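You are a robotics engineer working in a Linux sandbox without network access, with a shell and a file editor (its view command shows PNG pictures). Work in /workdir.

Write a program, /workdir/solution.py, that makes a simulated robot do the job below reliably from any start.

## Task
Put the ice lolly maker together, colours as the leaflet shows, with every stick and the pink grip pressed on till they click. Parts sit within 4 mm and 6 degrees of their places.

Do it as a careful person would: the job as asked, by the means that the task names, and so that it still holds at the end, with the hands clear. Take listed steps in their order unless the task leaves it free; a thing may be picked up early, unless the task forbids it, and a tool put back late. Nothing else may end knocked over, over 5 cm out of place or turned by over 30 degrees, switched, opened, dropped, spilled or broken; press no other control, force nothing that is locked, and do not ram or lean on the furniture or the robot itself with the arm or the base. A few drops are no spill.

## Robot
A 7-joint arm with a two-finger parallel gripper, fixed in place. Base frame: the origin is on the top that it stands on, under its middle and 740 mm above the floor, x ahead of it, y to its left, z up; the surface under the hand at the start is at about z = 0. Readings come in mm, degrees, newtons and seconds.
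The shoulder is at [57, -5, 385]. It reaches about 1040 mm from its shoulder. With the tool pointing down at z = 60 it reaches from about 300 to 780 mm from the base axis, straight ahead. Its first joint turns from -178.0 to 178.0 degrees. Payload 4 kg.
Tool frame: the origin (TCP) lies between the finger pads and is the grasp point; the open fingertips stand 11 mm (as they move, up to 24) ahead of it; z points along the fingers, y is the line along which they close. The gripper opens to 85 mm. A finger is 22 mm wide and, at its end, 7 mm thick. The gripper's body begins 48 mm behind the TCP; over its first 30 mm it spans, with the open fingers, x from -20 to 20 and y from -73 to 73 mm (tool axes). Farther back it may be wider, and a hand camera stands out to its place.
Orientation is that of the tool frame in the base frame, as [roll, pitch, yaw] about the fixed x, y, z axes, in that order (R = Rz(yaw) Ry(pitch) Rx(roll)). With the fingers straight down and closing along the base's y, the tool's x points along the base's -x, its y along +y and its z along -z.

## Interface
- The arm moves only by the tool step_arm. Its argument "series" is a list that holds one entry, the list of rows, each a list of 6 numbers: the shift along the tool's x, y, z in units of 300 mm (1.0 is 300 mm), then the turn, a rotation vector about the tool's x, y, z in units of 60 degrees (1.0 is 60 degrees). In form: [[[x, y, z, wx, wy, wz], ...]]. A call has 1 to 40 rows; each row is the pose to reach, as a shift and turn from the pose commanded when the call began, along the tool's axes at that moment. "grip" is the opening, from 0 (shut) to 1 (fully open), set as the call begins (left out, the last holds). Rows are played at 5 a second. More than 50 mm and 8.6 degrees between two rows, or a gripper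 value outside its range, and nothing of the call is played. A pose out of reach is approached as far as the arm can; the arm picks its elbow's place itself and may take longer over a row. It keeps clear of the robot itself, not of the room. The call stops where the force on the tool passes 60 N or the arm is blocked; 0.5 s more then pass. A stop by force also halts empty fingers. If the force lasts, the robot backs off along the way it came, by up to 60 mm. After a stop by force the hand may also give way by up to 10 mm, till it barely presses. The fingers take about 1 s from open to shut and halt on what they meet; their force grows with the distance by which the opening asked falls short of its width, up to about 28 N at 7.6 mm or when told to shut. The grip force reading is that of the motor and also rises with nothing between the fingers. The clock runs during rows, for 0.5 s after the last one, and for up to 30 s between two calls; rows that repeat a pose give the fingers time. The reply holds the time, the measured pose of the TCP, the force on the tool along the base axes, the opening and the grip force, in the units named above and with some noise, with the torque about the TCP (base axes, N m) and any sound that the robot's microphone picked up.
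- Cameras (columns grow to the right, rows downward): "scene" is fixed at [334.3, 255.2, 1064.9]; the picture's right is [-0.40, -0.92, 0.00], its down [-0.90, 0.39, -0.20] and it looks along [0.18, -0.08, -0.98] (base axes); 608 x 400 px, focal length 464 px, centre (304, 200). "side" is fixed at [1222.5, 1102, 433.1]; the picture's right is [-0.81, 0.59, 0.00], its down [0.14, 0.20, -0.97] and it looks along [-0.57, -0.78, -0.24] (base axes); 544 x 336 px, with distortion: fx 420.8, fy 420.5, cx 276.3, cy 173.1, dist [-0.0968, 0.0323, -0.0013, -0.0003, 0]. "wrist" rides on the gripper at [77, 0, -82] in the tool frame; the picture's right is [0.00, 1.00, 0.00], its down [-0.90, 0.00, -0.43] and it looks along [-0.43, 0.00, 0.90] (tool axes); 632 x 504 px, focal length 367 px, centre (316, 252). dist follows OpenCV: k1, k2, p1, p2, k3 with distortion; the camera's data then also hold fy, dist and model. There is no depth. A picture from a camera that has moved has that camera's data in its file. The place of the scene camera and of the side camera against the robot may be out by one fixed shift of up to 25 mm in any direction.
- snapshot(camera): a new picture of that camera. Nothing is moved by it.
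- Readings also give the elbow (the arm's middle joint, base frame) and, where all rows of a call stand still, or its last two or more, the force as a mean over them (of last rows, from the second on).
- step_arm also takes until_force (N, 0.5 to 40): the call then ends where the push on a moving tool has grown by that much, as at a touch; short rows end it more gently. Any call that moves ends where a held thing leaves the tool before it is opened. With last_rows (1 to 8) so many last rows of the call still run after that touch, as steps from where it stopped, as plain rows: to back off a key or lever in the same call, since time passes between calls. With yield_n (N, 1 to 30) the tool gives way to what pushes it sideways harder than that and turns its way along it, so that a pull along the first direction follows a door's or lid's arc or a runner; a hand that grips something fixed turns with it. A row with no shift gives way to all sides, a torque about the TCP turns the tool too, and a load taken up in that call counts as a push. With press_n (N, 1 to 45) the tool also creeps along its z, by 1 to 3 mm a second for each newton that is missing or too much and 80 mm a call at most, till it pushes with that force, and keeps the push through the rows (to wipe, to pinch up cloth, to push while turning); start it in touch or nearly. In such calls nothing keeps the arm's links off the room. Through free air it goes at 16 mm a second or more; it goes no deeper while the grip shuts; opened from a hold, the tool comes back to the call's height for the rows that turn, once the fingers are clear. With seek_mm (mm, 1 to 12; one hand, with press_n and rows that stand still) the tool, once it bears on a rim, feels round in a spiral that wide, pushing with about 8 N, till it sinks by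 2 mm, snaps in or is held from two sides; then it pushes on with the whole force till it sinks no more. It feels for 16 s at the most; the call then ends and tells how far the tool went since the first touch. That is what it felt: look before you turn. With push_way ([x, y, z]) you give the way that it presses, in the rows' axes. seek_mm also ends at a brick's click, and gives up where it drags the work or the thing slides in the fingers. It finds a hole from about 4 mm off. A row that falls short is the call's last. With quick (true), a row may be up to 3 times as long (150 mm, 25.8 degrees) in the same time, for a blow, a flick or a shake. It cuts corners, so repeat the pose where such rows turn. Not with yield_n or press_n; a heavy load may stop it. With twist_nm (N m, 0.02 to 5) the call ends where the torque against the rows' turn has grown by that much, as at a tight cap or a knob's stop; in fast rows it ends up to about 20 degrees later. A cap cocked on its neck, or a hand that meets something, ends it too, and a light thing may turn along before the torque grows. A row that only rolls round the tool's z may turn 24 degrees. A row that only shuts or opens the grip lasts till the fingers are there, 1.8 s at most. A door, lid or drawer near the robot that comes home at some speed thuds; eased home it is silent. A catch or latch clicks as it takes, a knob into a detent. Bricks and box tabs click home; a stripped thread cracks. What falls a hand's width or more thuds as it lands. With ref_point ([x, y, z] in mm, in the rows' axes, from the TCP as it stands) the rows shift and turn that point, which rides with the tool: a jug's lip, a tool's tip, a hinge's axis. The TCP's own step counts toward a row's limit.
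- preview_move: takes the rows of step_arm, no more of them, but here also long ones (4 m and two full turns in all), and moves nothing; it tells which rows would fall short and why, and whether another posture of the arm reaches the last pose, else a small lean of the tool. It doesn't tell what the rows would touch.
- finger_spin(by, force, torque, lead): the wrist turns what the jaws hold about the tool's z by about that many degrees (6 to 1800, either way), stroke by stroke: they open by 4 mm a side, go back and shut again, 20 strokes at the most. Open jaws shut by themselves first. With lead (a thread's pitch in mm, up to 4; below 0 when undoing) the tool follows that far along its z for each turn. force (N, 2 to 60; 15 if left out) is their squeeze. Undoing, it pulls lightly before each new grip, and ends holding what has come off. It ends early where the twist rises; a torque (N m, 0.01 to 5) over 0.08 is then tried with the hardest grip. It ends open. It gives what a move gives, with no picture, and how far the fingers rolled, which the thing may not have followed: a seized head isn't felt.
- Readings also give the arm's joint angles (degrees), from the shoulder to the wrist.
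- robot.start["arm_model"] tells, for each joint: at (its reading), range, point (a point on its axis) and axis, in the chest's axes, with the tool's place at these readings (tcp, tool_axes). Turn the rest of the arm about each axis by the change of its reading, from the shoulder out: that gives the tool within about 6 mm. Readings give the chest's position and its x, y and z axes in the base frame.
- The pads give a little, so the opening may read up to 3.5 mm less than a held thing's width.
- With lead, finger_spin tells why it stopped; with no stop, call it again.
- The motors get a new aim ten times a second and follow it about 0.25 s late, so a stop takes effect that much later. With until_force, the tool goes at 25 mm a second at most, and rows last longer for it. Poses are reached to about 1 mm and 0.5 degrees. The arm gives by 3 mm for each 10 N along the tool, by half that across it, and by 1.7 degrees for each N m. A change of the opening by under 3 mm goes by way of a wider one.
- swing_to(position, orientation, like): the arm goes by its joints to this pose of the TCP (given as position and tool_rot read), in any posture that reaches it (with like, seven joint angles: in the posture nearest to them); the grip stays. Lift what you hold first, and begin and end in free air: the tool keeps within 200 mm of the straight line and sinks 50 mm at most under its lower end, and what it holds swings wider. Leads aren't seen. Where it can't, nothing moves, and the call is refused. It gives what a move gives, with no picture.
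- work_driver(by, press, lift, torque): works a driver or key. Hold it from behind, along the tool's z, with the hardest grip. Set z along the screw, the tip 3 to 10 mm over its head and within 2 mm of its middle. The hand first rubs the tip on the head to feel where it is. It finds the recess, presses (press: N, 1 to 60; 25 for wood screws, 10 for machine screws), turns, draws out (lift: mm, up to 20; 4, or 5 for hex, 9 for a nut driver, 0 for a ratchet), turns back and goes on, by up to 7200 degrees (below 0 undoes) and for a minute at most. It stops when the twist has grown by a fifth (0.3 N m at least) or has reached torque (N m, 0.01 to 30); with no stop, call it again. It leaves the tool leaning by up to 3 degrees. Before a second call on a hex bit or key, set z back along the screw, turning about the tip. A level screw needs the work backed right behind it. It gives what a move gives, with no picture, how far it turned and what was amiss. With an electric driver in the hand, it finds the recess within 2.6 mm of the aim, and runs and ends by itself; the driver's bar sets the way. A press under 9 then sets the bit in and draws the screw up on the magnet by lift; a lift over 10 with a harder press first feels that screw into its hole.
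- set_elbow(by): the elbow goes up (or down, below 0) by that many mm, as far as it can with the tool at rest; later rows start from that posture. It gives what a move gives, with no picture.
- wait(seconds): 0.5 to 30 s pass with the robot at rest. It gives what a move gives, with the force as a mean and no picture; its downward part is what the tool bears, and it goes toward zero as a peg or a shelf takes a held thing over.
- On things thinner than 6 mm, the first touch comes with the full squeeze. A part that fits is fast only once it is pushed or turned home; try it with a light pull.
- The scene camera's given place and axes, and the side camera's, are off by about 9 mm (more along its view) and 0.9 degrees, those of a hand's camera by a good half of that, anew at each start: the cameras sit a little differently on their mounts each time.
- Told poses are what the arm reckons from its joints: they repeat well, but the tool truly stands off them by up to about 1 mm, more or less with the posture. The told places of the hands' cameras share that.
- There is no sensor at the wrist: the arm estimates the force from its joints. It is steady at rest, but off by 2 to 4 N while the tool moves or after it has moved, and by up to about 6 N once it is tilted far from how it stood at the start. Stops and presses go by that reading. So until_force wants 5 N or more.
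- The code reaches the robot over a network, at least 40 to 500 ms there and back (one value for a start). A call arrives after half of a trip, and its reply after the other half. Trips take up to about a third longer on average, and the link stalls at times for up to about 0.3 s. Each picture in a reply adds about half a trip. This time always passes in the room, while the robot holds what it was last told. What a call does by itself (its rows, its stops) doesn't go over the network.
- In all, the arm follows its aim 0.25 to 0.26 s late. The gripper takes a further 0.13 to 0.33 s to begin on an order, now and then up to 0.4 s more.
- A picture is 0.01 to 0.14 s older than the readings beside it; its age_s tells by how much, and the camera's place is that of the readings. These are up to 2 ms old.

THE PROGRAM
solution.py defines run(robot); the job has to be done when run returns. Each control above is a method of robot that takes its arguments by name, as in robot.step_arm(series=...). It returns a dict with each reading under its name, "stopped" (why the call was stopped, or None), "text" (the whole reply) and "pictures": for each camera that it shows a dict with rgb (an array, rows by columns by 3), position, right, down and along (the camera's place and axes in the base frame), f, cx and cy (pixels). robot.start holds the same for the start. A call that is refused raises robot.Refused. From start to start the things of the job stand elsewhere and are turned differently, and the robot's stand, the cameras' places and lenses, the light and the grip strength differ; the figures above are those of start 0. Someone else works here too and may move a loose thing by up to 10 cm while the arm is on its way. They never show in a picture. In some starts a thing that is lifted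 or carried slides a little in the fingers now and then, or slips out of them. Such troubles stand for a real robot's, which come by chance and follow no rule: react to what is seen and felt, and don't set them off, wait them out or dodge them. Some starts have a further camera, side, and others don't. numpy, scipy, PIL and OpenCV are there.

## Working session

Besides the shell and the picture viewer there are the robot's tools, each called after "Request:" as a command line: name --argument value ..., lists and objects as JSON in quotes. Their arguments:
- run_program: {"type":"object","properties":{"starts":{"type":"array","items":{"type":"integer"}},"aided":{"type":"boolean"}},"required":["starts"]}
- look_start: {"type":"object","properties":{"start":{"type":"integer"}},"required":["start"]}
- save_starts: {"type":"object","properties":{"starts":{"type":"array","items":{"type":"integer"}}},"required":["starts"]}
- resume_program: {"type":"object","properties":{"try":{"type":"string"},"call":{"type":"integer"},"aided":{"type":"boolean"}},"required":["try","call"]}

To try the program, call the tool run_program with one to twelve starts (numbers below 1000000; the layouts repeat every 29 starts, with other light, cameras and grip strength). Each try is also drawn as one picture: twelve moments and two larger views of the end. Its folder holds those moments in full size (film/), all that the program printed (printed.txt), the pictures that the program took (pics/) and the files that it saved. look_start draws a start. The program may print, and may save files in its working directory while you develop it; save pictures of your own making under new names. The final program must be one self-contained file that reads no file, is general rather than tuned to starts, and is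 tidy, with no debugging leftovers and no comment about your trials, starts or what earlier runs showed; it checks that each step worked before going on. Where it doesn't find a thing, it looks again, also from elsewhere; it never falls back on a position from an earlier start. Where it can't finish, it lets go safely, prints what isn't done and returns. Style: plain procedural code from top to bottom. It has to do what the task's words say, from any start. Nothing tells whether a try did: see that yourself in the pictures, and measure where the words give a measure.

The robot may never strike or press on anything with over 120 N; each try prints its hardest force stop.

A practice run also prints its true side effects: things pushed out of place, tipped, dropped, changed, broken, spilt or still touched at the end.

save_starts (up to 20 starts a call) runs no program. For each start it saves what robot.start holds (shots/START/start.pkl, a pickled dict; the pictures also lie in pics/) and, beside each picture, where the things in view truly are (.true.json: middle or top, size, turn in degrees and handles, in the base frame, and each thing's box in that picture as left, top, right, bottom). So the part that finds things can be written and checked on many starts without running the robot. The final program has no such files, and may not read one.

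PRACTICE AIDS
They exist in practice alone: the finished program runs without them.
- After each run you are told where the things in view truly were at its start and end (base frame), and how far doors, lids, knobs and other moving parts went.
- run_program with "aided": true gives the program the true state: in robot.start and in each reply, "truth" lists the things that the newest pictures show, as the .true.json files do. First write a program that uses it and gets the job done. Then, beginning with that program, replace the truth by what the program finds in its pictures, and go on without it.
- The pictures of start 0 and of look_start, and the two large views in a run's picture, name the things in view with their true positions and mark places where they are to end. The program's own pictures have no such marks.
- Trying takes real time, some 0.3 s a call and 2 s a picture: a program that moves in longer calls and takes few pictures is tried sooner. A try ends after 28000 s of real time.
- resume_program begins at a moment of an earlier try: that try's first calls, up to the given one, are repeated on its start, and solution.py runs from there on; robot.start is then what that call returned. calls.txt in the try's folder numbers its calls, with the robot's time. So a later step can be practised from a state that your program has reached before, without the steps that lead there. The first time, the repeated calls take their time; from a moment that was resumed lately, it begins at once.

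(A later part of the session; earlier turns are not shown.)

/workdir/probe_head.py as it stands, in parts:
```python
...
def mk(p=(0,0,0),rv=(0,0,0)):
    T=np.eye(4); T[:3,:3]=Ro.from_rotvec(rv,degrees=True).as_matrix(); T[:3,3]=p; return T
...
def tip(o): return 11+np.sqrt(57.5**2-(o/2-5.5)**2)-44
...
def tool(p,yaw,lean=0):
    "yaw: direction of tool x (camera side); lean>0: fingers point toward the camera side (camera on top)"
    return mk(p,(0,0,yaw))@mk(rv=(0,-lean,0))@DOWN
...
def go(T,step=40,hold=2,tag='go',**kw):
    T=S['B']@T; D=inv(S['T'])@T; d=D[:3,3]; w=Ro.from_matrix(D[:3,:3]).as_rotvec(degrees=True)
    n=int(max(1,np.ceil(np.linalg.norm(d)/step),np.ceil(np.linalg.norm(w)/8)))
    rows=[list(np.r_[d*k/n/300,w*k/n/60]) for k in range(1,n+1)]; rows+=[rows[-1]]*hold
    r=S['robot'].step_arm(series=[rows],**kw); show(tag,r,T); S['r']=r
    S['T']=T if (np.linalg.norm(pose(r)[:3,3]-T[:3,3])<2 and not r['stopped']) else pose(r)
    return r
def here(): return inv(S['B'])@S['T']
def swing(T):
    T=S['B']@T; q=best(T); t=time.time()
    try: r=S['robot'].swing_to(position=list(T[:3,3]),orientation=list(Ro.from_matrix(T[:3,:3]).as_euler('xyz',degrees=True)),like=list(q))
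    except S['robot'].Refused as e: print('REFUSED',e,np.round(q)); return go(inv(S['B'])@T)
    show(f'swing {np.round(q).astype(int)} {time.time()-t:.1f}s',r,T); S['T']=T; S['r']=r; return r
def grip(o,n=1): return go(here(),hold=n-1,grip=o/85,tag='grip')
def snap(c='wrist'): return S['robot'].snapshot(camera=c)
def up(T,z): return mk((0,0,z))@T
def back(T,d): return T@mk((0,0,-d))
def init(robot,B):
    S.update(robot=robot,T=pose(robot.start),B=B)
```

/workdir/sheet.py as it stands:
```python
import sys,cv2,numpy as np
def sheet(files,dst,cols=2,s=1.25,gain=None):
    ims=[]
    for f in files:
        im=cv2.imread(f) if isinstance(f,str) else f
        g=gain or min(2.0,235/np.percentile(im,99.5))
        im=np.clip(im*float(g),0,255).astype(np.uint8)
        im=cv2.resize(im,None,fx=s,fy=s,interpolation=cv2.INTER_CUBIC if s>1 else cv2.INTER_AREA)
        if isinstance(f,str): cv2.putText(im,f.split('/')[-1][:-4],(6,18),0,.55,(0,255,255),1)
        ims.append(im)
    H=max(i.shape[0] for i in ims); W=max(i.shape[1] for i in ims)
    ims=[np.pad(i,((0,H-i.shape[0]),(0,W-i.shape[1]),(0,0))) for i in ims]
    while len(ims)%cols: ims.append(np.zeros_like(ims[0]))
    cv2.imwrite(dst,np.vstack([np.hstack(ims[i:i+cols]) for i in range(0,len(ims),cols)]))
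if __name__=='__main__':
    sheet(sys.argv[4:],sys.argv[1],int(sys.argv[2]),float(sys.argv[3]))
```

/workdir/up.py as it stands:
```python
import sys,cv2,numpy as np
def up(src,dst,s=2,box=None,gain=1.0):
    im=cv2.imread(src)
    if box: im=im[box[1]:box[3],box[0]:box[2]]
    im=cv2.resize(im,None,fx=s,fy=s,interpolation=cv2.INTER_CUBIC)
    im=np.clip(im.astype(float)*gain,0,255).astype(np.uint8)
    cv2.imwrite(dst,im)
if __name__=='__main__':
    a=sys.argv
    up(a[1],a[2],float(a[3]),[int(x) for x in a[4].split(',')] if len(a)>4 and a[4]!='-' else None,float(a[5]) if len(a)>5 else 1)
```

Request:
run_program --starts '[0]'

```text
start 0: the program ran to its end; ended at 225 s after 147 calls; force stops 0; side effects: none; picture: runs/005_start0/film.png
truly, at the start (base frame, mm): pale blue deck plate middle [779.0, 348.0, 33.0], turned -45.0 degrees; red lolly mould middle [502.0, -10.0, 60.0], turned -121.0 degrees; orange lolly mould middle [636.0, 325.0, 60.0], turned -45.0 degrees; yellow lolly mould middle [704.0, 166.0, 60.0], turned -45.0 degrees; green lolly mould middle [693.0, 269.0, 60.0], turned -45.0 degrees; blue lolly mould middle [750.0, 212.0, 60.0], turned -45.0 degrees; purple lolly mould middle [623.0, 132.0, 60.0], turned -77.0 degrees; red lolly stick middle [556.0, 48.0, 36.0], turned 74.0 degrees; orange lolly stick middle [460.0, -64.0, 74.0], turned -135.0 degrees; yellow lolly stick middle [361.0, 35.0, 74.0], turned -135.0 degrees; green lolly stick middle [369.0, -176.0, 36.0], turned -133.0 degrees; blue lolly stick middle [301.0, -25.0, 74.0], turned -135.0 degrees; purple lolly stick middle [410.0, -14.0, 74.0], turned -135.0 degrees; pink carrying grip middle [307.0, -205.0, 48.0], turned 179.0 degrees;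 walnut drying board middle [527.0, 117.0, 40.0], turned -135.0 degrees; white lolly stand middle [488.0, 155.0, 82.0], turned -135.0 degrees
truly, at the end (base frame, mm): pale blue deck plate middle [488.0, 155.0, 105.0], turned -135.0 degrees; red lolly mould middle [564.0, 172.0, 68.0], turned -135.0 degrees; orange lolly mould middle [517.0, 124.0, 68.0], turned -134.0 degrees; yellow lolly mould middle [704.0, 166.0, 60.0], turned -45.0 degrees; green lolly mould middle [693.0, 269.0, 60.0], turned -45.0 degrees; blue lolly mould middle [750.0, 212.0, 60.0], turned -45.0 degrees; purple lolly mould middle [623.0, 132.0, 60.0], turned -77.0 degrees; red lolly stick middle [556.0, 48.0, 36.0], turned 74.0 degrees; orange lolly stick middle [518.0, 125.0, 114.0], turned -136.0 degrees; yellow lolly stick middle [361.0, 35.0, 74.0], turned -135.0 degrees; green lolly stick middle [369.0, -176.0, 36.0], turned -133.0 degrees; blue lolly stick middle [301.0, -25.0, 74.0], turned -135.0 degrees; purple lolly stick middle [410.0, -14.0, 74.0], turned -135.0 degrees; pink carrying grip middle [488.0, 156.0, 146.0], turned 45.0 degrees; white lolly stand middle [488.0, 156.0, 82.0], turned -135.0 degrees; walnut drying board middle [527.0, 117.0, 40.0], turned -135.0 degrees
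18   0  52  39]  
swing [  40   27   30   93  -15   63 -141] 9.2s 198.3 p [  0.49 -54.8  308.9 ] err [-0.01 -0.2  -0.51] [ 0.  -0.1  0.1] F [0.7, -0.2, -0.6] o 22.1 27.8 q [  40   26   30   94  -15   64 -141]  
go 200.4 p [  0.42 -54.87 213.1 ] err [-0.08 -0.13  0.29] [-0.1 -0.1  0.1] F [0.84, -0.34, -1.39] o 22.1 27.9 q [  38   34   27  102  -20   49 -137]  
grip down 206.9 p [  0.35 -55.08 185.2 ] err [-0.15  0.08  0.19] [-0.1 -0.1  0.1] F [0.3, -1.3, -0.3] o 22.1 27.9 q [  37   37   26  103  -22   45 -135]  
press 208.4 p [  0.42 -55.01 183.9 ] err [-0.08  0.01 -0.01] [-0.1 -0.1  0.1] F [-0.15, -0.87, -0.45] o 22.1 28.3 q [  37   37   26  103  -22   45 -135]  
press 209.7 p [  0.57 -54.87 182.5 ] err [ 0.07 -0.13 -0.11] [ 0.  -0.1  0.1] F [-0.16, -0.6, -0.32] o 22.1 27.9 q [  37   37   26  103  -22   44 -135]  
press 210.9 p [  0.64 -55.08 181.  ] err [ 0.14  0.08 -0.11] [ 0.  -0.1  0.1] F [1.02, -1.58, 0.66] o 22.1 27.8 q [  37   37   26  103  -22   44 -135]  
press 212.2 p [  0.57 -54.73 180.2 ] err [ 0.07 -0.27 -0.81] [ 0.  -0.   0.1] F [0.27, -1.54, 2.35] o 22.1 27.7 q [  37   38   26  103  -22   44 -135]  
press 213.4 p [  0.21 -54.66 179.4 ] err [-0.29 -0.34 -1.51] [0.2 0.3 0.2] F [0.7, -0.93, 3.82] o 22.1 27.3 q [  37   38   26  103  -22   44 -135]  ['heard: snap']
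press 214.7 p [  0.21 -54.66 179.4 ] err [-0.29 -0.34 -3.01] [0.1 0.3 0.2] F [-0.75, -1.13, 7.22] o 22.1 27.9 q [  37   38   26  103  -22   44 -135]  
press 216.0 p [  0.21 -54.66 179.4 ] err [ 0.01 -0.   -1.5 ] [ 0.  0. -0.] F [-1.62, -1.18, 9.28] o 22.1 28.1 q [  37   38   26  103  -22   44 -135]  
press 217.2 p [  0.14 -54.59 179.4 ] err [-0.06 -0.08 -3.  ] [ 0.  -0.1  0. ] F [-2.8, -1.34, 13.64] o 22.1 27.6 q [  37   38   26  103  -22   44 -135]  
press 218.5 p [  0.07 -54.52 179.4 ] err [-0.07 -0.07 -1.5 ] [-0. -0. -0.] F [-3.42, -1.46, 15.41] o 22.1 27.7 q [  37   38   26  103  -22   44 -135]  
press 219.8 p [ -0.21 -54.66 179.3 ] err [-0.34  0.07 -2.9 ] [ 0.  -0.1  0. ] F [-4.02, -1.49, 19.47] o 22.1 27.8 q [  37   38   26  103  -22   44 -135]  
go 221.9 p [ -0.21 -54.66 179.3 ] err [-0.01  0.01  8.  ] [ 0. -0. -0.] F [0.32, -0.18, 2.76] o 22.1 27.5 q [  37   38   26  103  -22   44 -135]  
grip 223.4 p [ -0.07 -54.66 178.6 ] err [0.14 0.   0.7 ] [ 0. -0. -0.] F [0.04, -0.68, 0.61] o 40.1 0.0 q [  37   38   26  103  -22   44 -135]  
go 224.9 p [  1.06 -54.66 258.2 ] err [ 1.27 -0.    1.1 ] [ 0.  -0.1  0. ] F [0.97, 0.18, -0.01] o 40.1 0.1 q [  40   30   30   99  -18   56 -139]
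```

```bash
cd /workdir; cut -c1-230 runs/005_start0/printed.txt | grep -v '^grip [0-9]' | head -75; ls runs/005_start0/pics/*.png | xargs -n1 basename | tr '\n' ' '
```

```text
swing [ 42  28   0  98   0  54 -27] 5.4s 9.7 p [ -40.38 -219.84  259.7 ] err [ 0.41 -0.05  0.3 ] [ 0.1 -0.1 -0.2] F [1.4, -0.5, 0.3] o 85.2 0.1 q [ 40  28  -2  98   1  54 -27]  
go 14.4 p [ -40.16 -220.05   31.9 ] err [ 0.12 -0.13  0.34] [ 0.1 -0.1 -0.2] F [0.74, -0.18, -1.1] o 0.0 19.0 q [ 41  54  -1 105   1  22 -27]  
touch 17.2 p [ -40.23 -219.84   24.4 ] err [ 0.28  0.02 -6.16] [ 0.1 -0.1 -0.2] F [0.0, -1.4, 0.3] o 0.0 18.5 q [ 41  55  -1 105   1  21 -27] stopped in row 11: the force on the tool changed by as much as was asked; the commanded 
w 18.4 p [ -40.31 -219.91   24.4 ] err [0. 0. 0.] [0. 0. 0.] F [-0.03, -1.33, 0.19] o 0.0 18.5 q [ 41  55  -1 105   1  21 -27]  
expected 24.236352085016733
go 19.9 p [ -39.95 -220.69  100.2 ] err [-0.39 -0.57 -0.2 ] [-0.2  0.2  0.3] F [0.36, -1.21, 0.25] o 0.0 19.0 q [ 42  45   0 105   1  30 -28]  
go 23.0 p [ -40.02 -219.91   30.6 ] err [0.06 0.07 0.04] [-0.2  0.2  0.3] F [0.93, -0.38, -0.44] o 40.1 0.0 q [ 42  54   0 105   1  21 -28]  
touch 26.1 p [ -40.23 -220.12   23.  ] err [ 0.14 -0.22 -6.36] [-0.2  0.2  0.3] F [0.6, -1.8, 0.4] o 40.1 0.1 q [ 42  55   0 105   1  20 -28] stopped in row 12: the force on the tool changed by as much as was asked; the commanded 
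w 27.2 p [ -40.23 -220.12   23.  ] err [0. 0. 0.] [0. 0. 0.] F [0.95, -1.59, 0.3] o 40.1 0.0 q [ 42  55   0 105   1  20 -28]  
expected 22.641710972974224
go 28.7 p [ -39.74 -219.91   99.6 ] err [-0.18  0.21  0.4 ] [ 0.2 -0.  -0.2] F [0.98, -0.29, 0.49] o 40.1 0.1 q [ 41  45  -1 105   1  30 -27]  
go 30.8 p [ -39.67 -219.56  280.1 ] err [-0.07  0.55 -0.1 ] [ 0.2 -0.  -0.2] F [0.76, -0.48, 0.56] o 40.1 0.1 q [ 40  27  -1  96   0  57 -26]  
swing [ 22  62   0  46 -13  49  29] 2.1s 35.8 p [-335.45   15.98  199.9 ] err [-0.06  0.68  0.28] [ 0.02 -0.1   0.18] F [0.7, -0.2, -0.6] o 60.0 0.1 q [ 21  62  -2  46 -11  49  28]  
go 38.0 p [-335.17   15.41  100.  ] err [-0.27  0.11  0.07] [ 0.02 -0.1   0.18] F [0.81, -0.55, -1.12] o 60.0 0.2 q [ 21  70  -2  49 -13  39  32]  
go 40.1 p [-335.03   15.7    50.1 ] err [-0.36  0.4  -0.08] [ 0.02 -0.1   0.18] F [1.26, -0.03, -0.8] o 60.0 0.1 q [ 21  74  -2  48 -13  36  33]  
go 44.6 p [-335.38   15.2    70.8 ] err [ 0.26 -0.1  -0.57] [ 0.02 -0.1   0.18] F [0.19, -0.65, -2.24] o 40.1 27.6 q [ 21  72  -2  48 -13  37  32]  
go 46.9 p [-335.31   15.7   251.  ] err [ 0.28  0.4  -0.78] [-0.08 -0.1   0.18] F [0.62, -0.19, -1.1] o 40.1 27.6 q [ 22  60  -1  42 -11  56  27]  
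swing [  37   26    0  107   34   49 -105] 7.5s 54.9 p [ -0.14 -61.52 268.1 ] err [ 0.05 -0.64  0.11] [-0.02  0.2  -0.18] F [2.4, 0.0, -1.4] o 40.1 28.1 q [  37   26    0  107   34   49 -105]  
go 56.8 p [  0.21 -61.45 183.1 ] err [ 0.12 -0.29  0.14] [-0.02  0.2  -0.18] F [0.6, 0.38, -1.69] o 40.1 28.0 q [  40   36    4  112   40   36 -115]  
deck down 62.7 p [  0.57 -61.38 135.4 ] err [ 0.31  0.07 -0.1 ] [ 0.03  0.2  -0.27] F [1.0, 0.1, 0.1] o 40.1 27.4 q [  42   42    7  113   45   30 -122]  
w 64.1 p [  0.42 -61.38 135.6 ] err [0. 0. 0.] [0. 0. 0.] F [1.04, 0.47, 0.07] o 40.1 27.8 q [  42   42    7  113   45   30 -122]  
go 67.0 p [  0.21 -95.39 208.1 ] err [ 0.21 -0.29 -0.37] [-0.02  0.2  -0.18] F [0.18, -0.62, 0.23] o 55.7 0.0 q [  44   32    2  111   38   42 -116]  
go 69.0 p [  0.64 -95.53 307.8 ] err [-0.05  0.14 -0.15] [-0.02  0.2  -0.18] F [0.65, -0.75, 0.27] o 55.7 0.1 q [  42   22   -1  104   31   56 -105]  
swing [ -1  27   0 100   0  53  60] 4.8s 79.8 p [107.76  71.98 263.9 ] err [-0.18  0.04 -0.03] [ 0.1 -0.1 -0.1] F [1.5, -0.9, -1.3] o 42.5 0.0 q [ -2  27  -1 100   1  54  60]  
go 81.5 p [107.62  71.56 163.7 ] err [ 0.06 -0.34  0.17] [ 0.1 -0.1  0. ] F [0.59, -0.09, -0.86] o 42.5 0.1 q [ -2  37  -1 106   1  38  59]  
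go 83.6 p [107.9   71.98 113.7 ] err [-0.32  0.01  0.17] [ 0.1 -0.1  0. ] F [0.83, -0.78, -0.38] o 42.5 0.1 q [ -2  43  -1 107   2  30  59]  
go 87.6 p [107.62  72.12 264.3 ] err [-0.07  0.21 -0.43] [ 0.1 -0.1  0. ] F [0.31, -0.26, -0.08] o 27.6 28.3 q [ -2  27  -1 100   1  54  60]  
swing [19 38  0 81  0 61 26] 2.2s 90.4 p [-65.41 -12.23 257.9 ] err [-0.09 -0.23 -0.03] [-0.  -0.2 -0.2] F [1.0, 0.0, -0.9] o 27.6 27.6 q [19 38  1 81 -1 62 27]  
go 92.3 p [-65.41 -12.09 212.8 ] err [-0.09 -0.09  0.07] [ 0.1 -0.2 -0.2] F [0.78, -0.36, -0.75] o 27.6 27.2 q [19 41  1 84 -1 55 27]  
go 95.7 p [-65.69 -11.81 152.8 ] err [0.19 0.19 0.07] [ 0.1 -0.2 -0.2] F [0.8, -0.8, 0.8] o 27.6 27.7 q [19 46  1 87 -1 47 27]  
mould down 98.1 p [-65.55 -11.95 135.1 ] err [ 0.05  0.05 -0.23] [ 0.1 -0.2 -0.2] F [1.0, 0.1, 0.6] o 27.6 27.7 q [19 48  1 87 -1 45 27]  
go 101.1 p [-65.2  -12.45 214.9 ] err [-0.3  -0.45 -0.03] [-0.  -0.1 -0.2] F [0.46, -0.05, 0.52] o 42.5 0.1 q [19 41  0 84  0 56 27]  
go 102.8 p [-65.34 -12.3  274.8 ] err [-0.16 -0.3   0.07] [-0.  -0.1 -0.2] F [0.57, -0.19, 0.46] o 42.5 0.0 q [19 37  0 79  0 64 26]  
swing [29 56  0 42  0 81 16] 1.3s 106.8 p [-224.72  -70.29  260.7 ] err [ 0.22 -0.29  0.39] [-0.  -0.2 -0.1] F [0.1, -0.7, -0.2] o 64.3 0.1 q [30 57  0 42  0 82 16]  
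go 108.4 p [-224.79  -70.22  160.6 ] err [ 0.29 -0.22  0.49] [ 0.1 -0.2 -0.1] F [0.84, -0.86, -0.89] o 64.3 0.1 q [29 62  0 50  0 69 16]  
go 110.5 p [-224.36  -70.22  111.1 ] err [-0.14 -0.22 -0.01] [ 0.1 -0.1 -0.1] F [0.07, 0.02, -0.02] o 64.3 0.0 q [29 65  0 52  0 63 16]  
go 114.6 p [-224.58  -70.    261.4 ] err [ 0.08 -0.   -0.31] [-0.  -0.1 -0.1] F [0.51, -0.42, 0.21] o 49.9 27.4 q [29 57  0 42  0 82 16]  
swing [ 15  31   0  94   0  55 -60] 4.7s 119.5 p [  0.85 -12.16 254.9 ] err [-0.16  0.35  0.19] [ 0.   0.  -0.2] F [2.1, 0.5, -1.7] o 49.9 27.1 q [ 16  31   1  94  -1  55 -59]  
go 121.2 p [  0.64 -11.67 210.1 ] err [ 0.33  0.14 -0.01] [ 0.1 -0.  -0.2] F [1.22, -0.04, -1.09] o 49.9 27.3 q [ 16  35   1  97  -1  48 -59]  
go 124.4 p [  0.42 -12.3  149.7 ] err [-0.3  -0.08  0.39] [-0.  -0.1 -0.2] F [-0.4, -1.4, -0.4] o 49.9 26.9 q [ 16  41   1 100  -1  39 -59]  
mould down 126.9 p [  0.71 -12.02 131.8 ] err [-0.02  0.21  0.29] [-0.  -0.1 -0.2] F [1.5, 0.4, -0.1] o 49.9 27.7 q [ 16  43   1 100  -1  37 -59]  
go 129.8 p [  0.64 -11.81 212.5 ] err [ 0.19  0.14 -0.41] [ 0.1 -0.  -0.2] F [0.17, -0.66, -0.22] o 58.1 0.1 q [ 16  35   2  97  -1  48 -59]  
go 131.5 p [  0.14 -12.02 272.4 ] err [-0.02 -0.36 -0.31] [ 0.1 -0.  -0.2] F [0.42, -0.77, -0.32] o 58.1 0.1 q [ 16  30   2  92  -1  58 -59]  
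swing [ -9  23   0 107   0  50  54] 4.1s 139.3 p [175.79  80.04 262.8 ] err [-0.29  0.04 -0.3 ] [-0.   0.2  0. ] F [1.3, -0.8, 0.2] o 40.1 0.1 q [-10  23  -1 107   0  50  54]  
go 141.0 p [175.65  80.19 172.2 ] err [-0.15  0.19  0.3 ] [-0.   0.2  0. ] F [0.87, -0.54, -0.52] o 40.1 0.0 q [-10  32  -1 113   0  34  54]  
go 143.2 p [175.43  79.83 111.9 ] err [ 0.07 -0.17  0.6 ] [-0.   0.2  0. ] F [1.05, -0.97, -0.97] o 40.1 0.1 q [-10  40  -1 115   1  25  54]  
go 146.9 p [175.01  79.69 262.7 ] err [ 0.49 -0.31 -0.2 ] [-0.   0.2  0. ] F [-0.05, -0.39, 0.76] o 12.0 27.6 q [-11  23  -2 107   1  50  53]  
swing [15 30  0 92  0 58 30] 2.1s 149.3 p [  0.64 -11.67 276.5 ] err [-0.14  0.33 -0.  ] [ 0.  -0.2  0.1] F [0.3, -0.4, -0.8] o 12.0 28.0 q [14 30 -2 92  2 59 28]  
go 151.2 p [  0.42 -12.45 221.6 ] err [ 0.08 -0.45 -0.1 ] [ 0.  -0.2  0.1] F [0.69, -0.25, -0.94] o 12.0 27.4 q [15 34 -1 96  1 50 29]  
go 154.4 p [  0.35 -11.53 169.  ] err [ 0.15  0.47 -0.5 ] [ 0.  -0.1  0.1] F [0.3, 0.1, 1.1] o 12.0 27.8 q [14 39 -1 99  1 42 29]  
stick down 156.8 p [  0.35 -11.67 164.4 ] err [  0.15   0.33 -10.9 ] [ 0.  -0.2  0.1] F [0.2, -1.3, 1.1] o 12.0 28.0 q [15 40 -1 99  1 42 29] stopped in row 8: the force on the tool changed by as much as was asked; the commanded p
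press 158.3 p [  0.28 -11.6  164.4 ] err [ 0.07  0.07 -1.5 ] [-0.  0.  0.] F [-0.42, -1.46, 3.24] o 12.0 27.7 q [15 40 -1 99  1 42 29]  
press 159.6 p [  0.07 -11.53 164.2 ] err [ 0.27  0.14 -2.8 ] [-0. -0.  0.] F [-1.33, -1.23, 6.54] o 12.0 27.6 q [15 40 -1 99  1 42 29]  
press 160.9 p [ -0.28 -11.88 163.6 ] err [ 0.35 -0.35 -0.9 ] [-0.1 -0.  -0. ] F [-0.69, -2.03, 7.04] o 12.0 27.8 q [15 40 -1 99  1 42 29]  
press 162.1 p [ -0.35 -11.67 161.4 ] err [ 0.42 -0.14 -0.2 ] [-0.1  0.2  0. ] F [-0.1, -0.86, 5.5] o 12.0 27.7 q [15 40 -1 99  1 41 29]  
press 163.4 p [ -0.28 -11.6  160.5 ] err [ 0.35 -0.07 -0.8 ] [-0.1  0.2  0. ] F [0.3, -0.46, 5.8] o 12.0 27.6 q [15 40 -1 99  1 41 29]  
press 164.7 p [ -0.35 -11.95 158.9 ] err [ 0.42 -0.43 -0.7 ] [-0.1  0.3  0. ] F [0.61, -0.72, 5.45] o 12.0 27.8 q [15 40 -1 99  1 40 29]  
press 166.0 p [ -0.35 -11.81 157.7 ] err [ 0.42 -0.28 -1.  ] [-0.1  0.2  0. ] F [1.15, -1.08, 5.43] o 12.0 27.8 q [15 40 -1 99  1 40 29]  
press 167.4 p [ -0.42 -11.6  156.2 ] err [ 0.49 -0.07 -1.  ] [-0.1  0.3  0. ] F [0.69, 0.39, 6.43] o 12.0 27.4 q [15 40 -1 99  1 40 29]  
press 168.7 p [ -0.42 -11.74 154.4 ] err [ 0.49 -0.21 -0.7 ] [-0.1  0.3  0. ] F [1.27, -0.31, 5.14] o 12.0 27.8 q [ 15  40  -1 100   1  40  29]  
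press 169.9 p [ -0.57 -11.6  152.7 ] err [ 0.63 -0.07 -0.5 ] [-0.1  0.3  0. ] F [0.63, -1.03, 5.0] o 12.0 28.2 q [ 15  41  -1 100   1  40  29]  
go 172.1 p [  0.92 -12.52 157.5 ] err [-0.84 -0.99  2.7 ] [ 0. -0. -0.] F [0.65, 0.41, -1.36] o 12.0 27.3 q [15 40 -1 99  1 40 29]  
go 175.3 p [  1.13 -11.74 237.9 ] err [-0.21  0.78 -0.4 ] [-0. -0.  0.] F [-0.69, -0.63, 0.24] o 40.1 0.0 q [14 33 -2 95  1 52 29]  
go 177.0 p [  1.27 -11.88 298.  ] err [-0.35  0.64 -0.5 ] [-0.1  0.1  0. ] F [0.3, -0.45, -0.29] o 40.1 0.0 q [14 28 -2 90  1 62 29]  
swing [-40  12   0 120   0  48  39] 2.4s 180.2 p [383.96  71.56 278.2 ] err [-0.35  0.16  0.19] [-0.2  0.1  0.1] F [1.2, 0.3, -0.1] o 40.1 0.1 q [-38  12   3 120  -1  48  40]  
go 182.1 p [383.75  71.06 138.4 ] err [-0.56 -0.34 -0.01] [-0.2  0.1  0.1] F [1.58, -0.63, -0.84] o 40.1 0.0 q [-39  31   2 130  -2  19  41]  
go 184.2 p [382.97  71.42  78.2 ] err [ 0.24 -0.65  0.19] [-0.2  0.1  0.1] F [1.02, -1.02, -0.7] o 40.1 0.0 q [-39  42   1 131  -2   7  41]  
go 188.2 p [383.32  71.21 298.4 ] err [-0.16 -0.54 -0.01] [-0.2  0.1  0.1] F [0.92, 0.2, 0.71] o 22.1 27.3 q [-38  10   2 118   0  52  39]  
swing [  40   27   30   93  -15   63 -141] 9.2s 198.3 p [  0.49 -54.8  308.9 ] err [-0.01 -0.2  -0.51] [ 0.  -0.1  0.1] F [0.7, -0.2, -0.6] o 22.1 27.8 q [  40   26   30   94  -15   64 -141]  
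go 200.4 p [  0.42 -54.87 213.1 ] err [-0.08 -0.13  0.29] [-0.1 -0.1  0.1] F [0.84, -0.34, -1.39] o 22.1 27.9 q [  38   34   27  102  -20   49 -137]  
grip down 206.9 p [  0.35 -55.08 185.2 ] err [-0.15  0.08  0.19] [-0.1 -0.1  0.1] F [0.3, -1.3, -0.3] o 22.1 27.9 q [  37   37   26  103  -22   45 -135]  
press 208.4 p [  0.42 -55.01 183.9 ] err [-0.08  0.01 -0.01] [-0.1 -0.1  0.1] F [-0.15, -0.87, -0.45] o 22.1 28.3 q [  37   37   26  103  -22   45 -135]  
press 209.7 p [  0.57 -54.87 182.5 ] err [ 0.07 -0.13 -0.11] [ 0.  -0.1  0.1] F [-0.16, -0.6, -0.32] o 22.1 27.9 q [  37   37   26  103  -22   44 -135]  
press 210.9 p [  0.64 -55.08 181.  ] err [ 0.14  0.08 -0.11] [ 0.  -0.1  0.1] F [1.02, -1.58, 0.66] o 22.1 27.8 q [  37   37   26  103  -22   44 -135]  
press 212.2 p [  0.57 -54.73 180.2 ] err [ 0.07 -0.27 -0.81] [ 0.  -0.   0.1] F [0.27, -1.54, 2.35] o 22.1 27.7 q [  37   38   26  103  -22   44 -135]  
000_scene.png 000_side.png 000_wrist.png 020_wrist.png 021_side.png 023_wrist.png 025_wrist.png 028_wrist.png 030_wrist.png 032_wrist.png 033_side.png 036_wrist.png 038_wrist.png 039_side.png 043_wrist.png 046_wrist.png 049_wrist.png 050_side.png 055_wrist.png 059_wrist.png 061_wrist.png 063_wrist.png 065_side.png 067_wrist.png 071_wrist.png 075_wrist.png 081_wrist.png 085_wrist.png 087_wrist.png 090_wrist.png 092_wrist.png 096_wrist.png 099_wrist.png 105_wrist.png 108_wrist.png 111_wrist.png 113_wrist.png 114_side.png 116_wrist.png 118_wrist.png 121_wrist.png 133_wrist.png 138_wrist.png 142_wrist.png 146_wrist.png 148_wrist.png 151_wrist.png 152_side.png 154_wrist.png 156_wrist.png 168_wrist.png 173_wrist.png 174_side.png 
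```

```bash
cd /workdir
P=runs/005_start0/pics; python3 sheet.py v/a.png 3 0.84 $P/028_wrist.png $P/038_wrist.png $P/049_wrist.png $P/061_wrist.png $P/067_wrist.png $P/092_wrist.png $P/116_wrist.png $P/133_wrist.png $P/154_wrist.png
python3 up.py $P/174_side.png v/b.png 7 170,60,330,260 1.7
```

```text
(no output)
```

View /workdir/v/a.png

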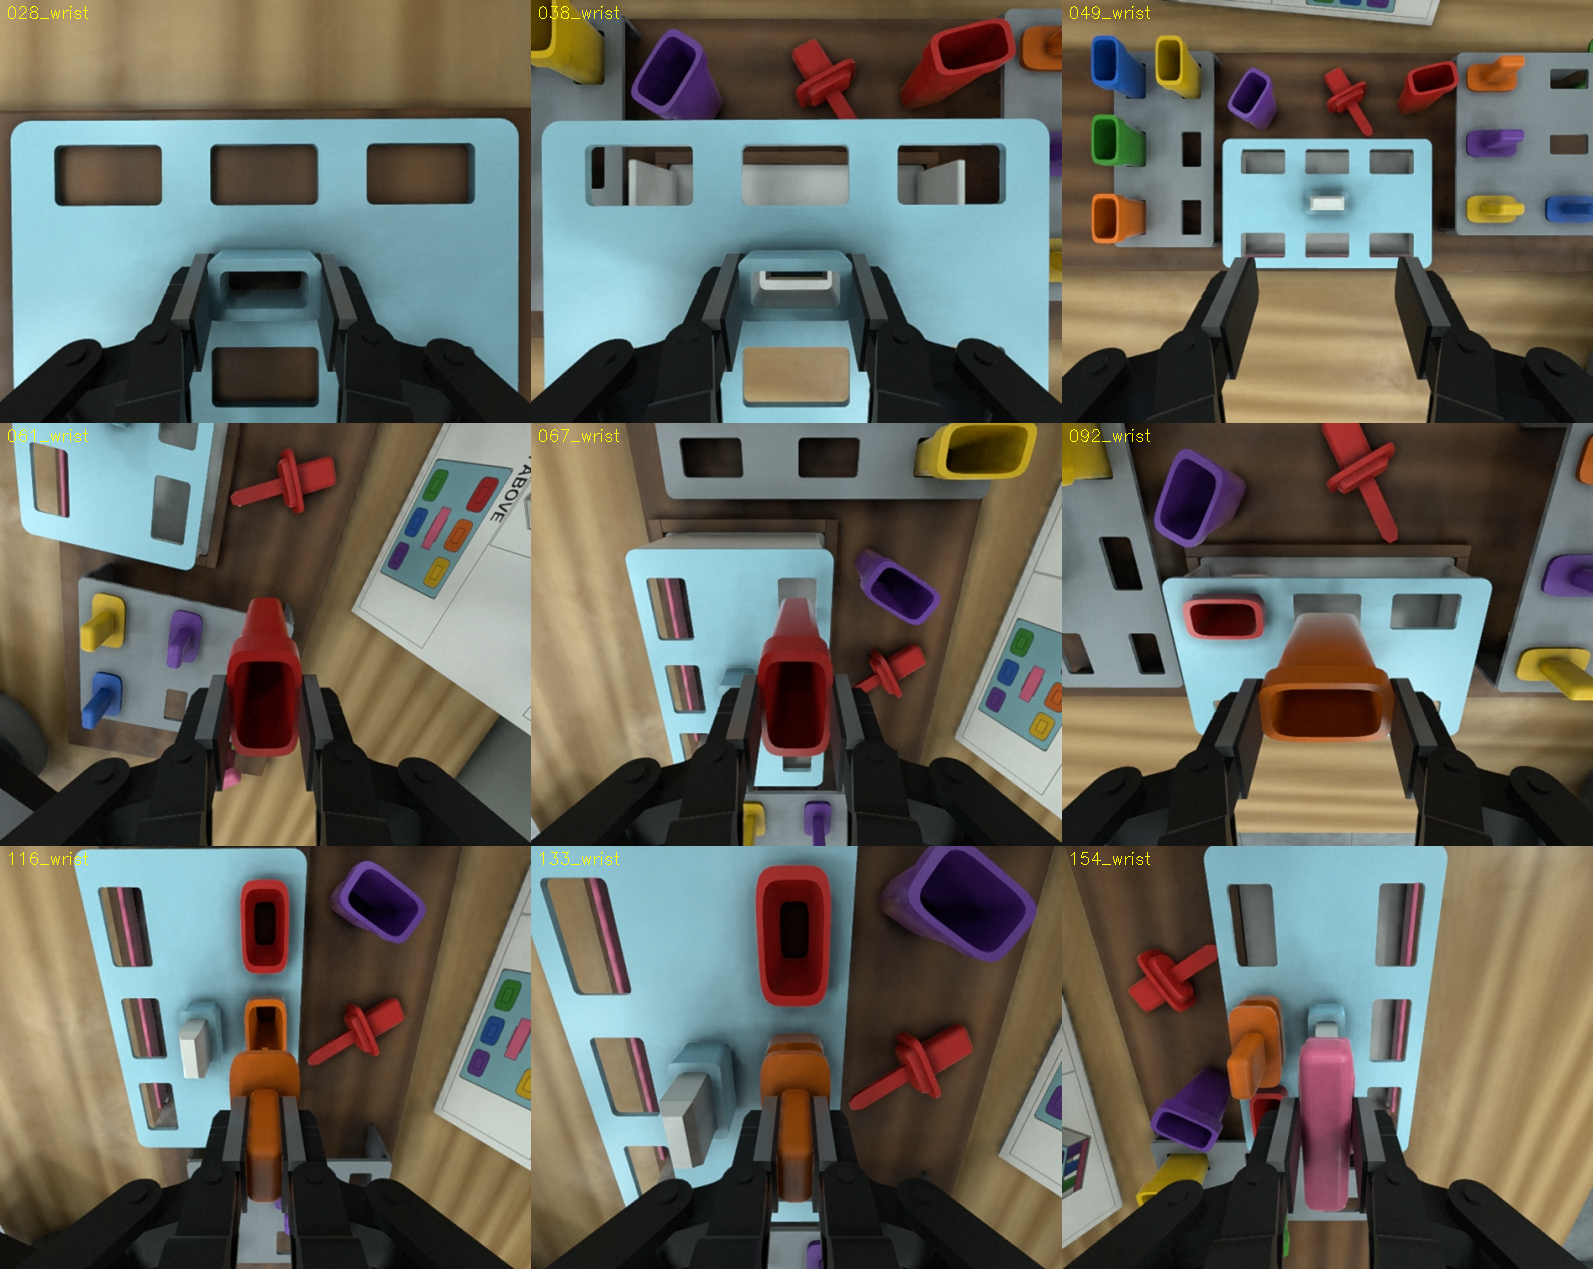

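View /workdir/v/b.png

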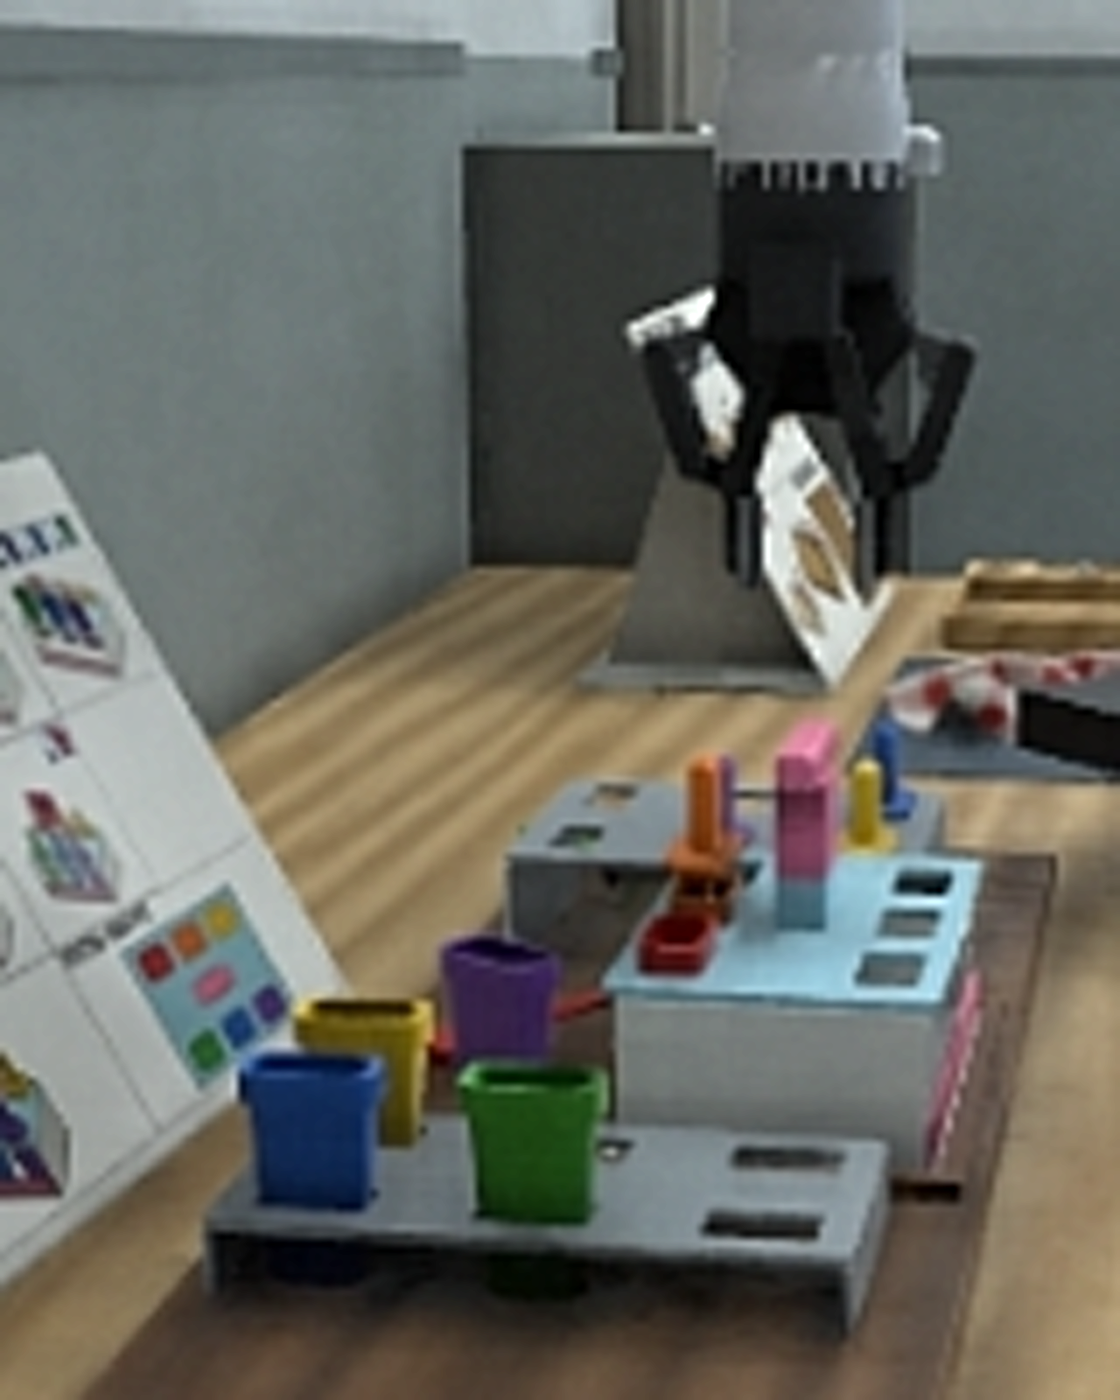

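```bash
cd /workdir; awk '{print}' runs/005_start0/calls.txt | sed -n '98,122p' | tr '\n' ';'; python3 up.py runs/005_start0/pics/121_wrist.png v/a.png 4 200,130,430,400 1.6; python3 up.py runs/005_start0/pics/142_wrist.png v/b.png 2 - 1.6
```

```text
98 154.6 s snapshot;99 156.8 s step_arm;100 157.0 s snapshot;101 158.3 s step_arm;102 159.6 s step_arm;103 160.9 s step_arm;104 162.1 s step_arm;105 163.4 s step_arm;106 164.7 s step_arm;107 166.0 s step_arm;108 167.4 s step_arm;109 168.7 s step_arm;110 169.9 s step_arm;111 170.2 s snapshot;112 172.1 s step_arm;113 173.6 s step_arm;114 175.3 s step_arm;115 175.4 s snapshot;116 177.0 s step_arm;117 180.2 s swing_to;118 182.1 s step_arm;119 182.3 s snapshot;120 184.2 s step_arm;121 185.7 s step_arm;122 185.9 s snapshot;
```

```bash
cd /workdir; cat probe_head.py > solution.py; cat >> solution.py <<'E'
def run(robot):
    init(robot,mk((527,117,0),(0,0,-135)))
    T=here()
    for k in range(1,14): go(up(T,-2*k),tag='press')
    snap(); go(up(here(),6),step=2); grip(40); go(up(here(),80)); snap()
    go(up(here(),60)); grip(40)
    # lying red stick, gripped from the handle end
    St=mk((25.3,74.4,35.6),(0,0,-151.5))@mk(rv=(102.9,0,0))
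    for phi in (55,):
        H=mk((0,0,24))@mk(rv=(phi,0,0))@tool((0,0,0),90)@mk((2,0,-(tip(24)-6)))
        G=St@H; print(G)
        swing(back(up(G,120),60)); snap(); go(back(G,60)); snap(); go(G,step=10,until_force=8); snap(); grip(0); snap(); go(up(here(),200)); snap()
        D=mk((-65.5,-12,108))@H; print(D)
        swing(up(D,130)); snap(); snap('side'); go(up(D,65)); snap(); go(up(D,30),step=5,hold=0,until_force=8); snap(); go(up(D,0),step=1,hold=0,until_force=6,tag='stick down'); snap()
        grip(40); go(back(here(),50)); snap(); go(up(here(),100)); snap(); snap('side')
E
```

```text
(no output)
```

Request:
resume_program --try "005_start0" --call 110

```text
start 0: the program crashed; ended at 194 s after 20 calls; force stops 1, the hardest at 68 N; side effects: none; picture: runs/006_start0/film.png
truly, at the start (base frame, mm): pale blue deck plate middle [779.0, 348.0, 33.0], turned -45.0 degrees; red lolly mould middle [502.0, -10.0, 60.0], turned -121.0 degrees; orange lolly mould middle [636.0, 325.0, 60.0], turned -45.0 degrees; yellow lolly mould middle [704.0, 166.0, 60.0], turned -45.0 degrees; green lolly mould middle [693.0, 269.0, 60.0], turned -45.0 degrees; blue lolly mould middle [750.0, 212.0, 60.0], turned -45.0 degrees; purple lolly mould middle [623.0, 132.0, 60.0], turned -77.0 degrees; red lolly stick middle [556.0, 48.0, 36.0], turned 74.0 degrees; orange lolly stick middle [460.0, -64.0, 74.0], turned -135.0 degrees; yellow lolly stick middle [361.0, 35.0, 74.0], turned -135.0 degrees; green lolly stick middle [369.0, -176.0, 36.0], turned -133.0 degrees; blue lolly stick middle [301.0, -25.0, 74.0], turned -135.0 degrees; purple lolly stick middle [410.0, -14.0, 74.0], turned -135.0 degrees; pink carrying grip middle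 [307.0, -205.0, 48.0], turned 179.0 degrees; walnut drying board middle [527.0, 117.0, 40.0], turned -135.0 degrees; white lolly stand middle [488.0, 155.0, 82.0], turned -135.0 degrees
truly, at the end (base frame, mm): pale blue deck plate middle [489.0, 156.0, 105.0], turned -135.0 degrees; red lolly mould middle [566.0, 173.0, 68.0], turned -135.0 degrees; orange lolly mould middle [521.0, 125.0, 68.0], turned -135.0 degrees; yellow lolly mould middle [704.0, 166.0, 60.0], turned -45.0 degrees; green lolly mould middle [693.0, 269.0, 60.0], turned -45.0 degrees; blue lolly mould middle [750.0, 212.0, 60.0], turned -45.0 degrees; purple lolly mould middle [623.0, 132.0, 60.0], turned -77.0 degrees; red lolly stick middle [556.0, 48.0, 36.0], turned 74.0 degrees; orange lolly stick middle [522.0, 126.0, 101.0], turned -136.0 degrees; yellow lolly stick middle [361.0, 35.0, 74.0], turned -135.0 degrees; blue lolly stick middle [301.0, -25.0, 74.0], turned -135.0 degrees; purple lolly stick middle [410.0, -14.0, 74.0], turned -135.0 degrees; pink carrying grip middle [307.0, -205.0, 48.0], turned 179.0 degrees; white lolly stand middle [489.0, 156.0, 82.0], turned -135.0 degrees; walnut drying board middle [527.0, 117.0, 40.0], turned -135.0 degrees; lolly leaflet middle [782.0, -49.0, 133.0], turned -140.0 degrees
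 43  -1 100   1  37  29] stopped in row 2: the force on the tool passed its limit at 68 N (the readings are from after the stop); the commanded pose is now the measured one ['stops so far: 1, the hardest at 68 N', 'stopped in row 2: the force on the tool passed its limit at 68 N (the readings are from after the stop); the commanded pose is now the measured one']
go 188.1 p [ -3.32 -10.39 141.2 ] err [0.07 0.64 1.  ] [-0.1  0.1  0. ] F [0.77, -0.59, 0.31] o 12.0 27.6 q [ 14  42  -1 100   1  38  29]  ['stops so far: 1, the hardest at 68 N']
grip 189.8 p [ -3.32 -10.39 141.2 ] err [0.07 0.64 1.  ] [-0.1  0.1 -0.1] F [1.33, -0.74, 0.54] o 40.1 0.0 q [ 14  42  -1 100   1  38  29]  ['stops so far: 1, the hardest at 68 N']
go 191.2 p [ -2.9  -11.24 221.3 ] err [-0.36 -0.21  0.9 ] [-0.1  0.1 -0.1] F [0.36, -0.55, -0.02] o 40.1 0.1 q [14 34 -2 96  1 49 29]  ['stops so far: 1, the hardest at 68 N']
go 192.9 p [ -2.76 -11.24 281.6 ] err [-0.5  -0.21  0.6 ] [-0.1  0.1 -0.1] F [0.48, -1.24, -0.29] o 40.1 0.0 q [14 29 -2 91  1 59 29]  ['stops so far: 1, the hardest at 68 N']
grip 193.7 p [ -2.76 -11.24 281.3 ] err [-0.5  -0.21  0.9 ] [-0.1  0.1 -0.1] F [0.59, -0.25, -0.98] o 40.1 0.0 q [14 29 -2 91  1 59 29]  ['stops so far: 1, the hardest at 68 N']
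[[ -0.44  -0.88   0.18  10.  ]
 [  0.81  -0.48  -0.33 102.58]
 [  0.38  -0.     0.93  14.2 ]
 [  0.     0.     0.     1.  ]]
Traceback (most recent call last):
  File "solution.py", line 67, in run
    swing(back(up(G,120),60)); snap(); go(back(G,60)); snap(); go(G,step=10,until_force=8); snap(); grip(0); snap(); go(up(here(),200)); snap()
    ~~~~~^^^^^^^^^^^^^^^^^^^^
  File "solution.py", line 46, in swing
    T=S['B']@T; q=best(T); t=time.time()
                  ~~~~^^^
  File "solution.py", line 26, in best
    return Q[np.argmin(c)]
             ~~~~~~~~~^^^
ValueError: attempt to get argmin of an empty sequence
```

```bash
cd /workdir; cut -c1-150 runs/006_start0/printed.txt | head -14; grep -o "heard[^']*" runs/006_start0/printed.txt; grep -n heard runs/006_start0/printed.txt | cut -c1-20
```

```text
press 171.3 p [ -0.49 -11.81 151.  ] err [ 0.   0.  -0.3] [-0. -0.  0.] F [0.27, -0.17, 5.66] o 12.0 27.4 q [ 15  41  -1 100   1  39  29]  
press 172.6 p [ -0.64 -11.53 149.  ] err [ 0.14  0.28 -0.3 ] [-0. -0.  0.] F [1.24, 0.24, 5.72] o 12.0 27.9 q [ 15  41  -1 100   1  39  29]  
press 173.8 p [ -0.64 -11.81 147.2 ] err [ 0.14  0.   -0.5 ] [-0. -0.  0.] F [0.86, 0.42, 5.53] o 12.0 27.5 q [ 15  41  -1 100   1  39  29]  
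press 175.1 p [ -0.49 -11.53 145.3 ] err [ 0.    0.28 -0.6 ] [-0. -0.  0.] F [-0.13, 0.33, 5.06] o 12.0 27.3 q [ 15  42  -1 100   1  39  29]  
press 176.4 p [ -0.64 -11.53 143.4 ] err [ 0.14  0.28 -0.7 ] [-0. -0.  0.] F [0.4, -0.06, 6.35] o 12.0 27.6 q [ 14  42  -1 100   1  38  29]  
press 177.6 p [ -0.35 -11.81 141.1 ] err [-0.14  0.   -0.4 ] [-0.  -0.1 -0. ] F [-0.42, -0.55, 6.8] o 12.0 27.7 q [ 15  42  -1 100   1  38  29]  ['hea
press 178.9 p [ -0.14 -11.6  139.9 ] err [-0.35  0.21 -1.2 ] [-0. -0.  0.] F [0.4, -0.94, 7.43] o 12.0 27.8 q [ 14  42  -1 100   1  38  29]  
press 180.2 p [ -0.21 -11.53 139.9 ] err [-0.28  0.29 -3.2 ] [-0. -0.  0.] F [-0.76, -1.72, 11.16] o 12.0 28.1 q [ 14  42  -1 100   1  38  29]  
press 181.4 p [ -0.64 -11.38 139.7 ] err [ 0.15  0.43 -5.  ] [-0.  -0.1 -0. ] F [-4.08, -3.77, 20.88] o 12.0 28.1 q [ 14  42  -1 100   1  38  29]  
press 182.7 p [ -1.41 -11.17 139.4 ] err [ 0.93  0.65 -6.7 ] [-0.1  0.2  0. ] F [-6.89, -3.79, 33.95] o 12.0 27.9 q [ 14  42  -1 100   1  38  29]  
press 184.0 p [ -2.97 -11.03 135.7 ] err [ 2.48  0.78 -4.99] [-0.2  0.3  0. ] F [-5.33, -3.03, 41.97] o 12.0 27.5 q [ 15  43  -1 100   1  37  29]  
press 185.2 p [ -3.32 -10.82 135.5 ] err [ 2.84  1.   -6.79] [-0.   0.3  0. ] F [-6.14, -2.73, 54.81] o 12.0 27.8 q [ 14  43  -1 100   1  37  29]  
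press 186.2 p [ -3.25 -11.03 136.2 ] err [ 2.78  0.79 -9.49] [0.1 0.2 0. ] F [-2.3, -1.6, 4.8] o 12.0 28.0 q [ 14  43  -1 100   1  37  29] stopped in 
go 188.1 p [ -3.32 -10.39 141.2 ] err [0.07 0.64 1.  ] [-0.1  0.1  0. ] F [0.77, -0.59, 0.31] o 12.0 27.6 q [ 14  42  -1 100   1  38  29]  ['stops so 
heard: snap
6:press 177.6 p [ -0
```

```bash
cd /workdir
ls runs/004_start0/pics/*.png | xargs -n1 basename | tr '\n' ' '; P=runs/004_start0/pics; set -- $(ls $P/*_wrist.png); python3 sheet.py v/a.png 2 1.25 $2 $5 $8 $9
```

```text
000_scene.png 000_side.png 000_wrist.png 005_wrist.png 008_wrist.png 010_wrist.png 012_wrist.png 014_wrist.png 017_wrist.png 023_wrist.png 024_scene.png 025_side.png 027_wrist.png 
```

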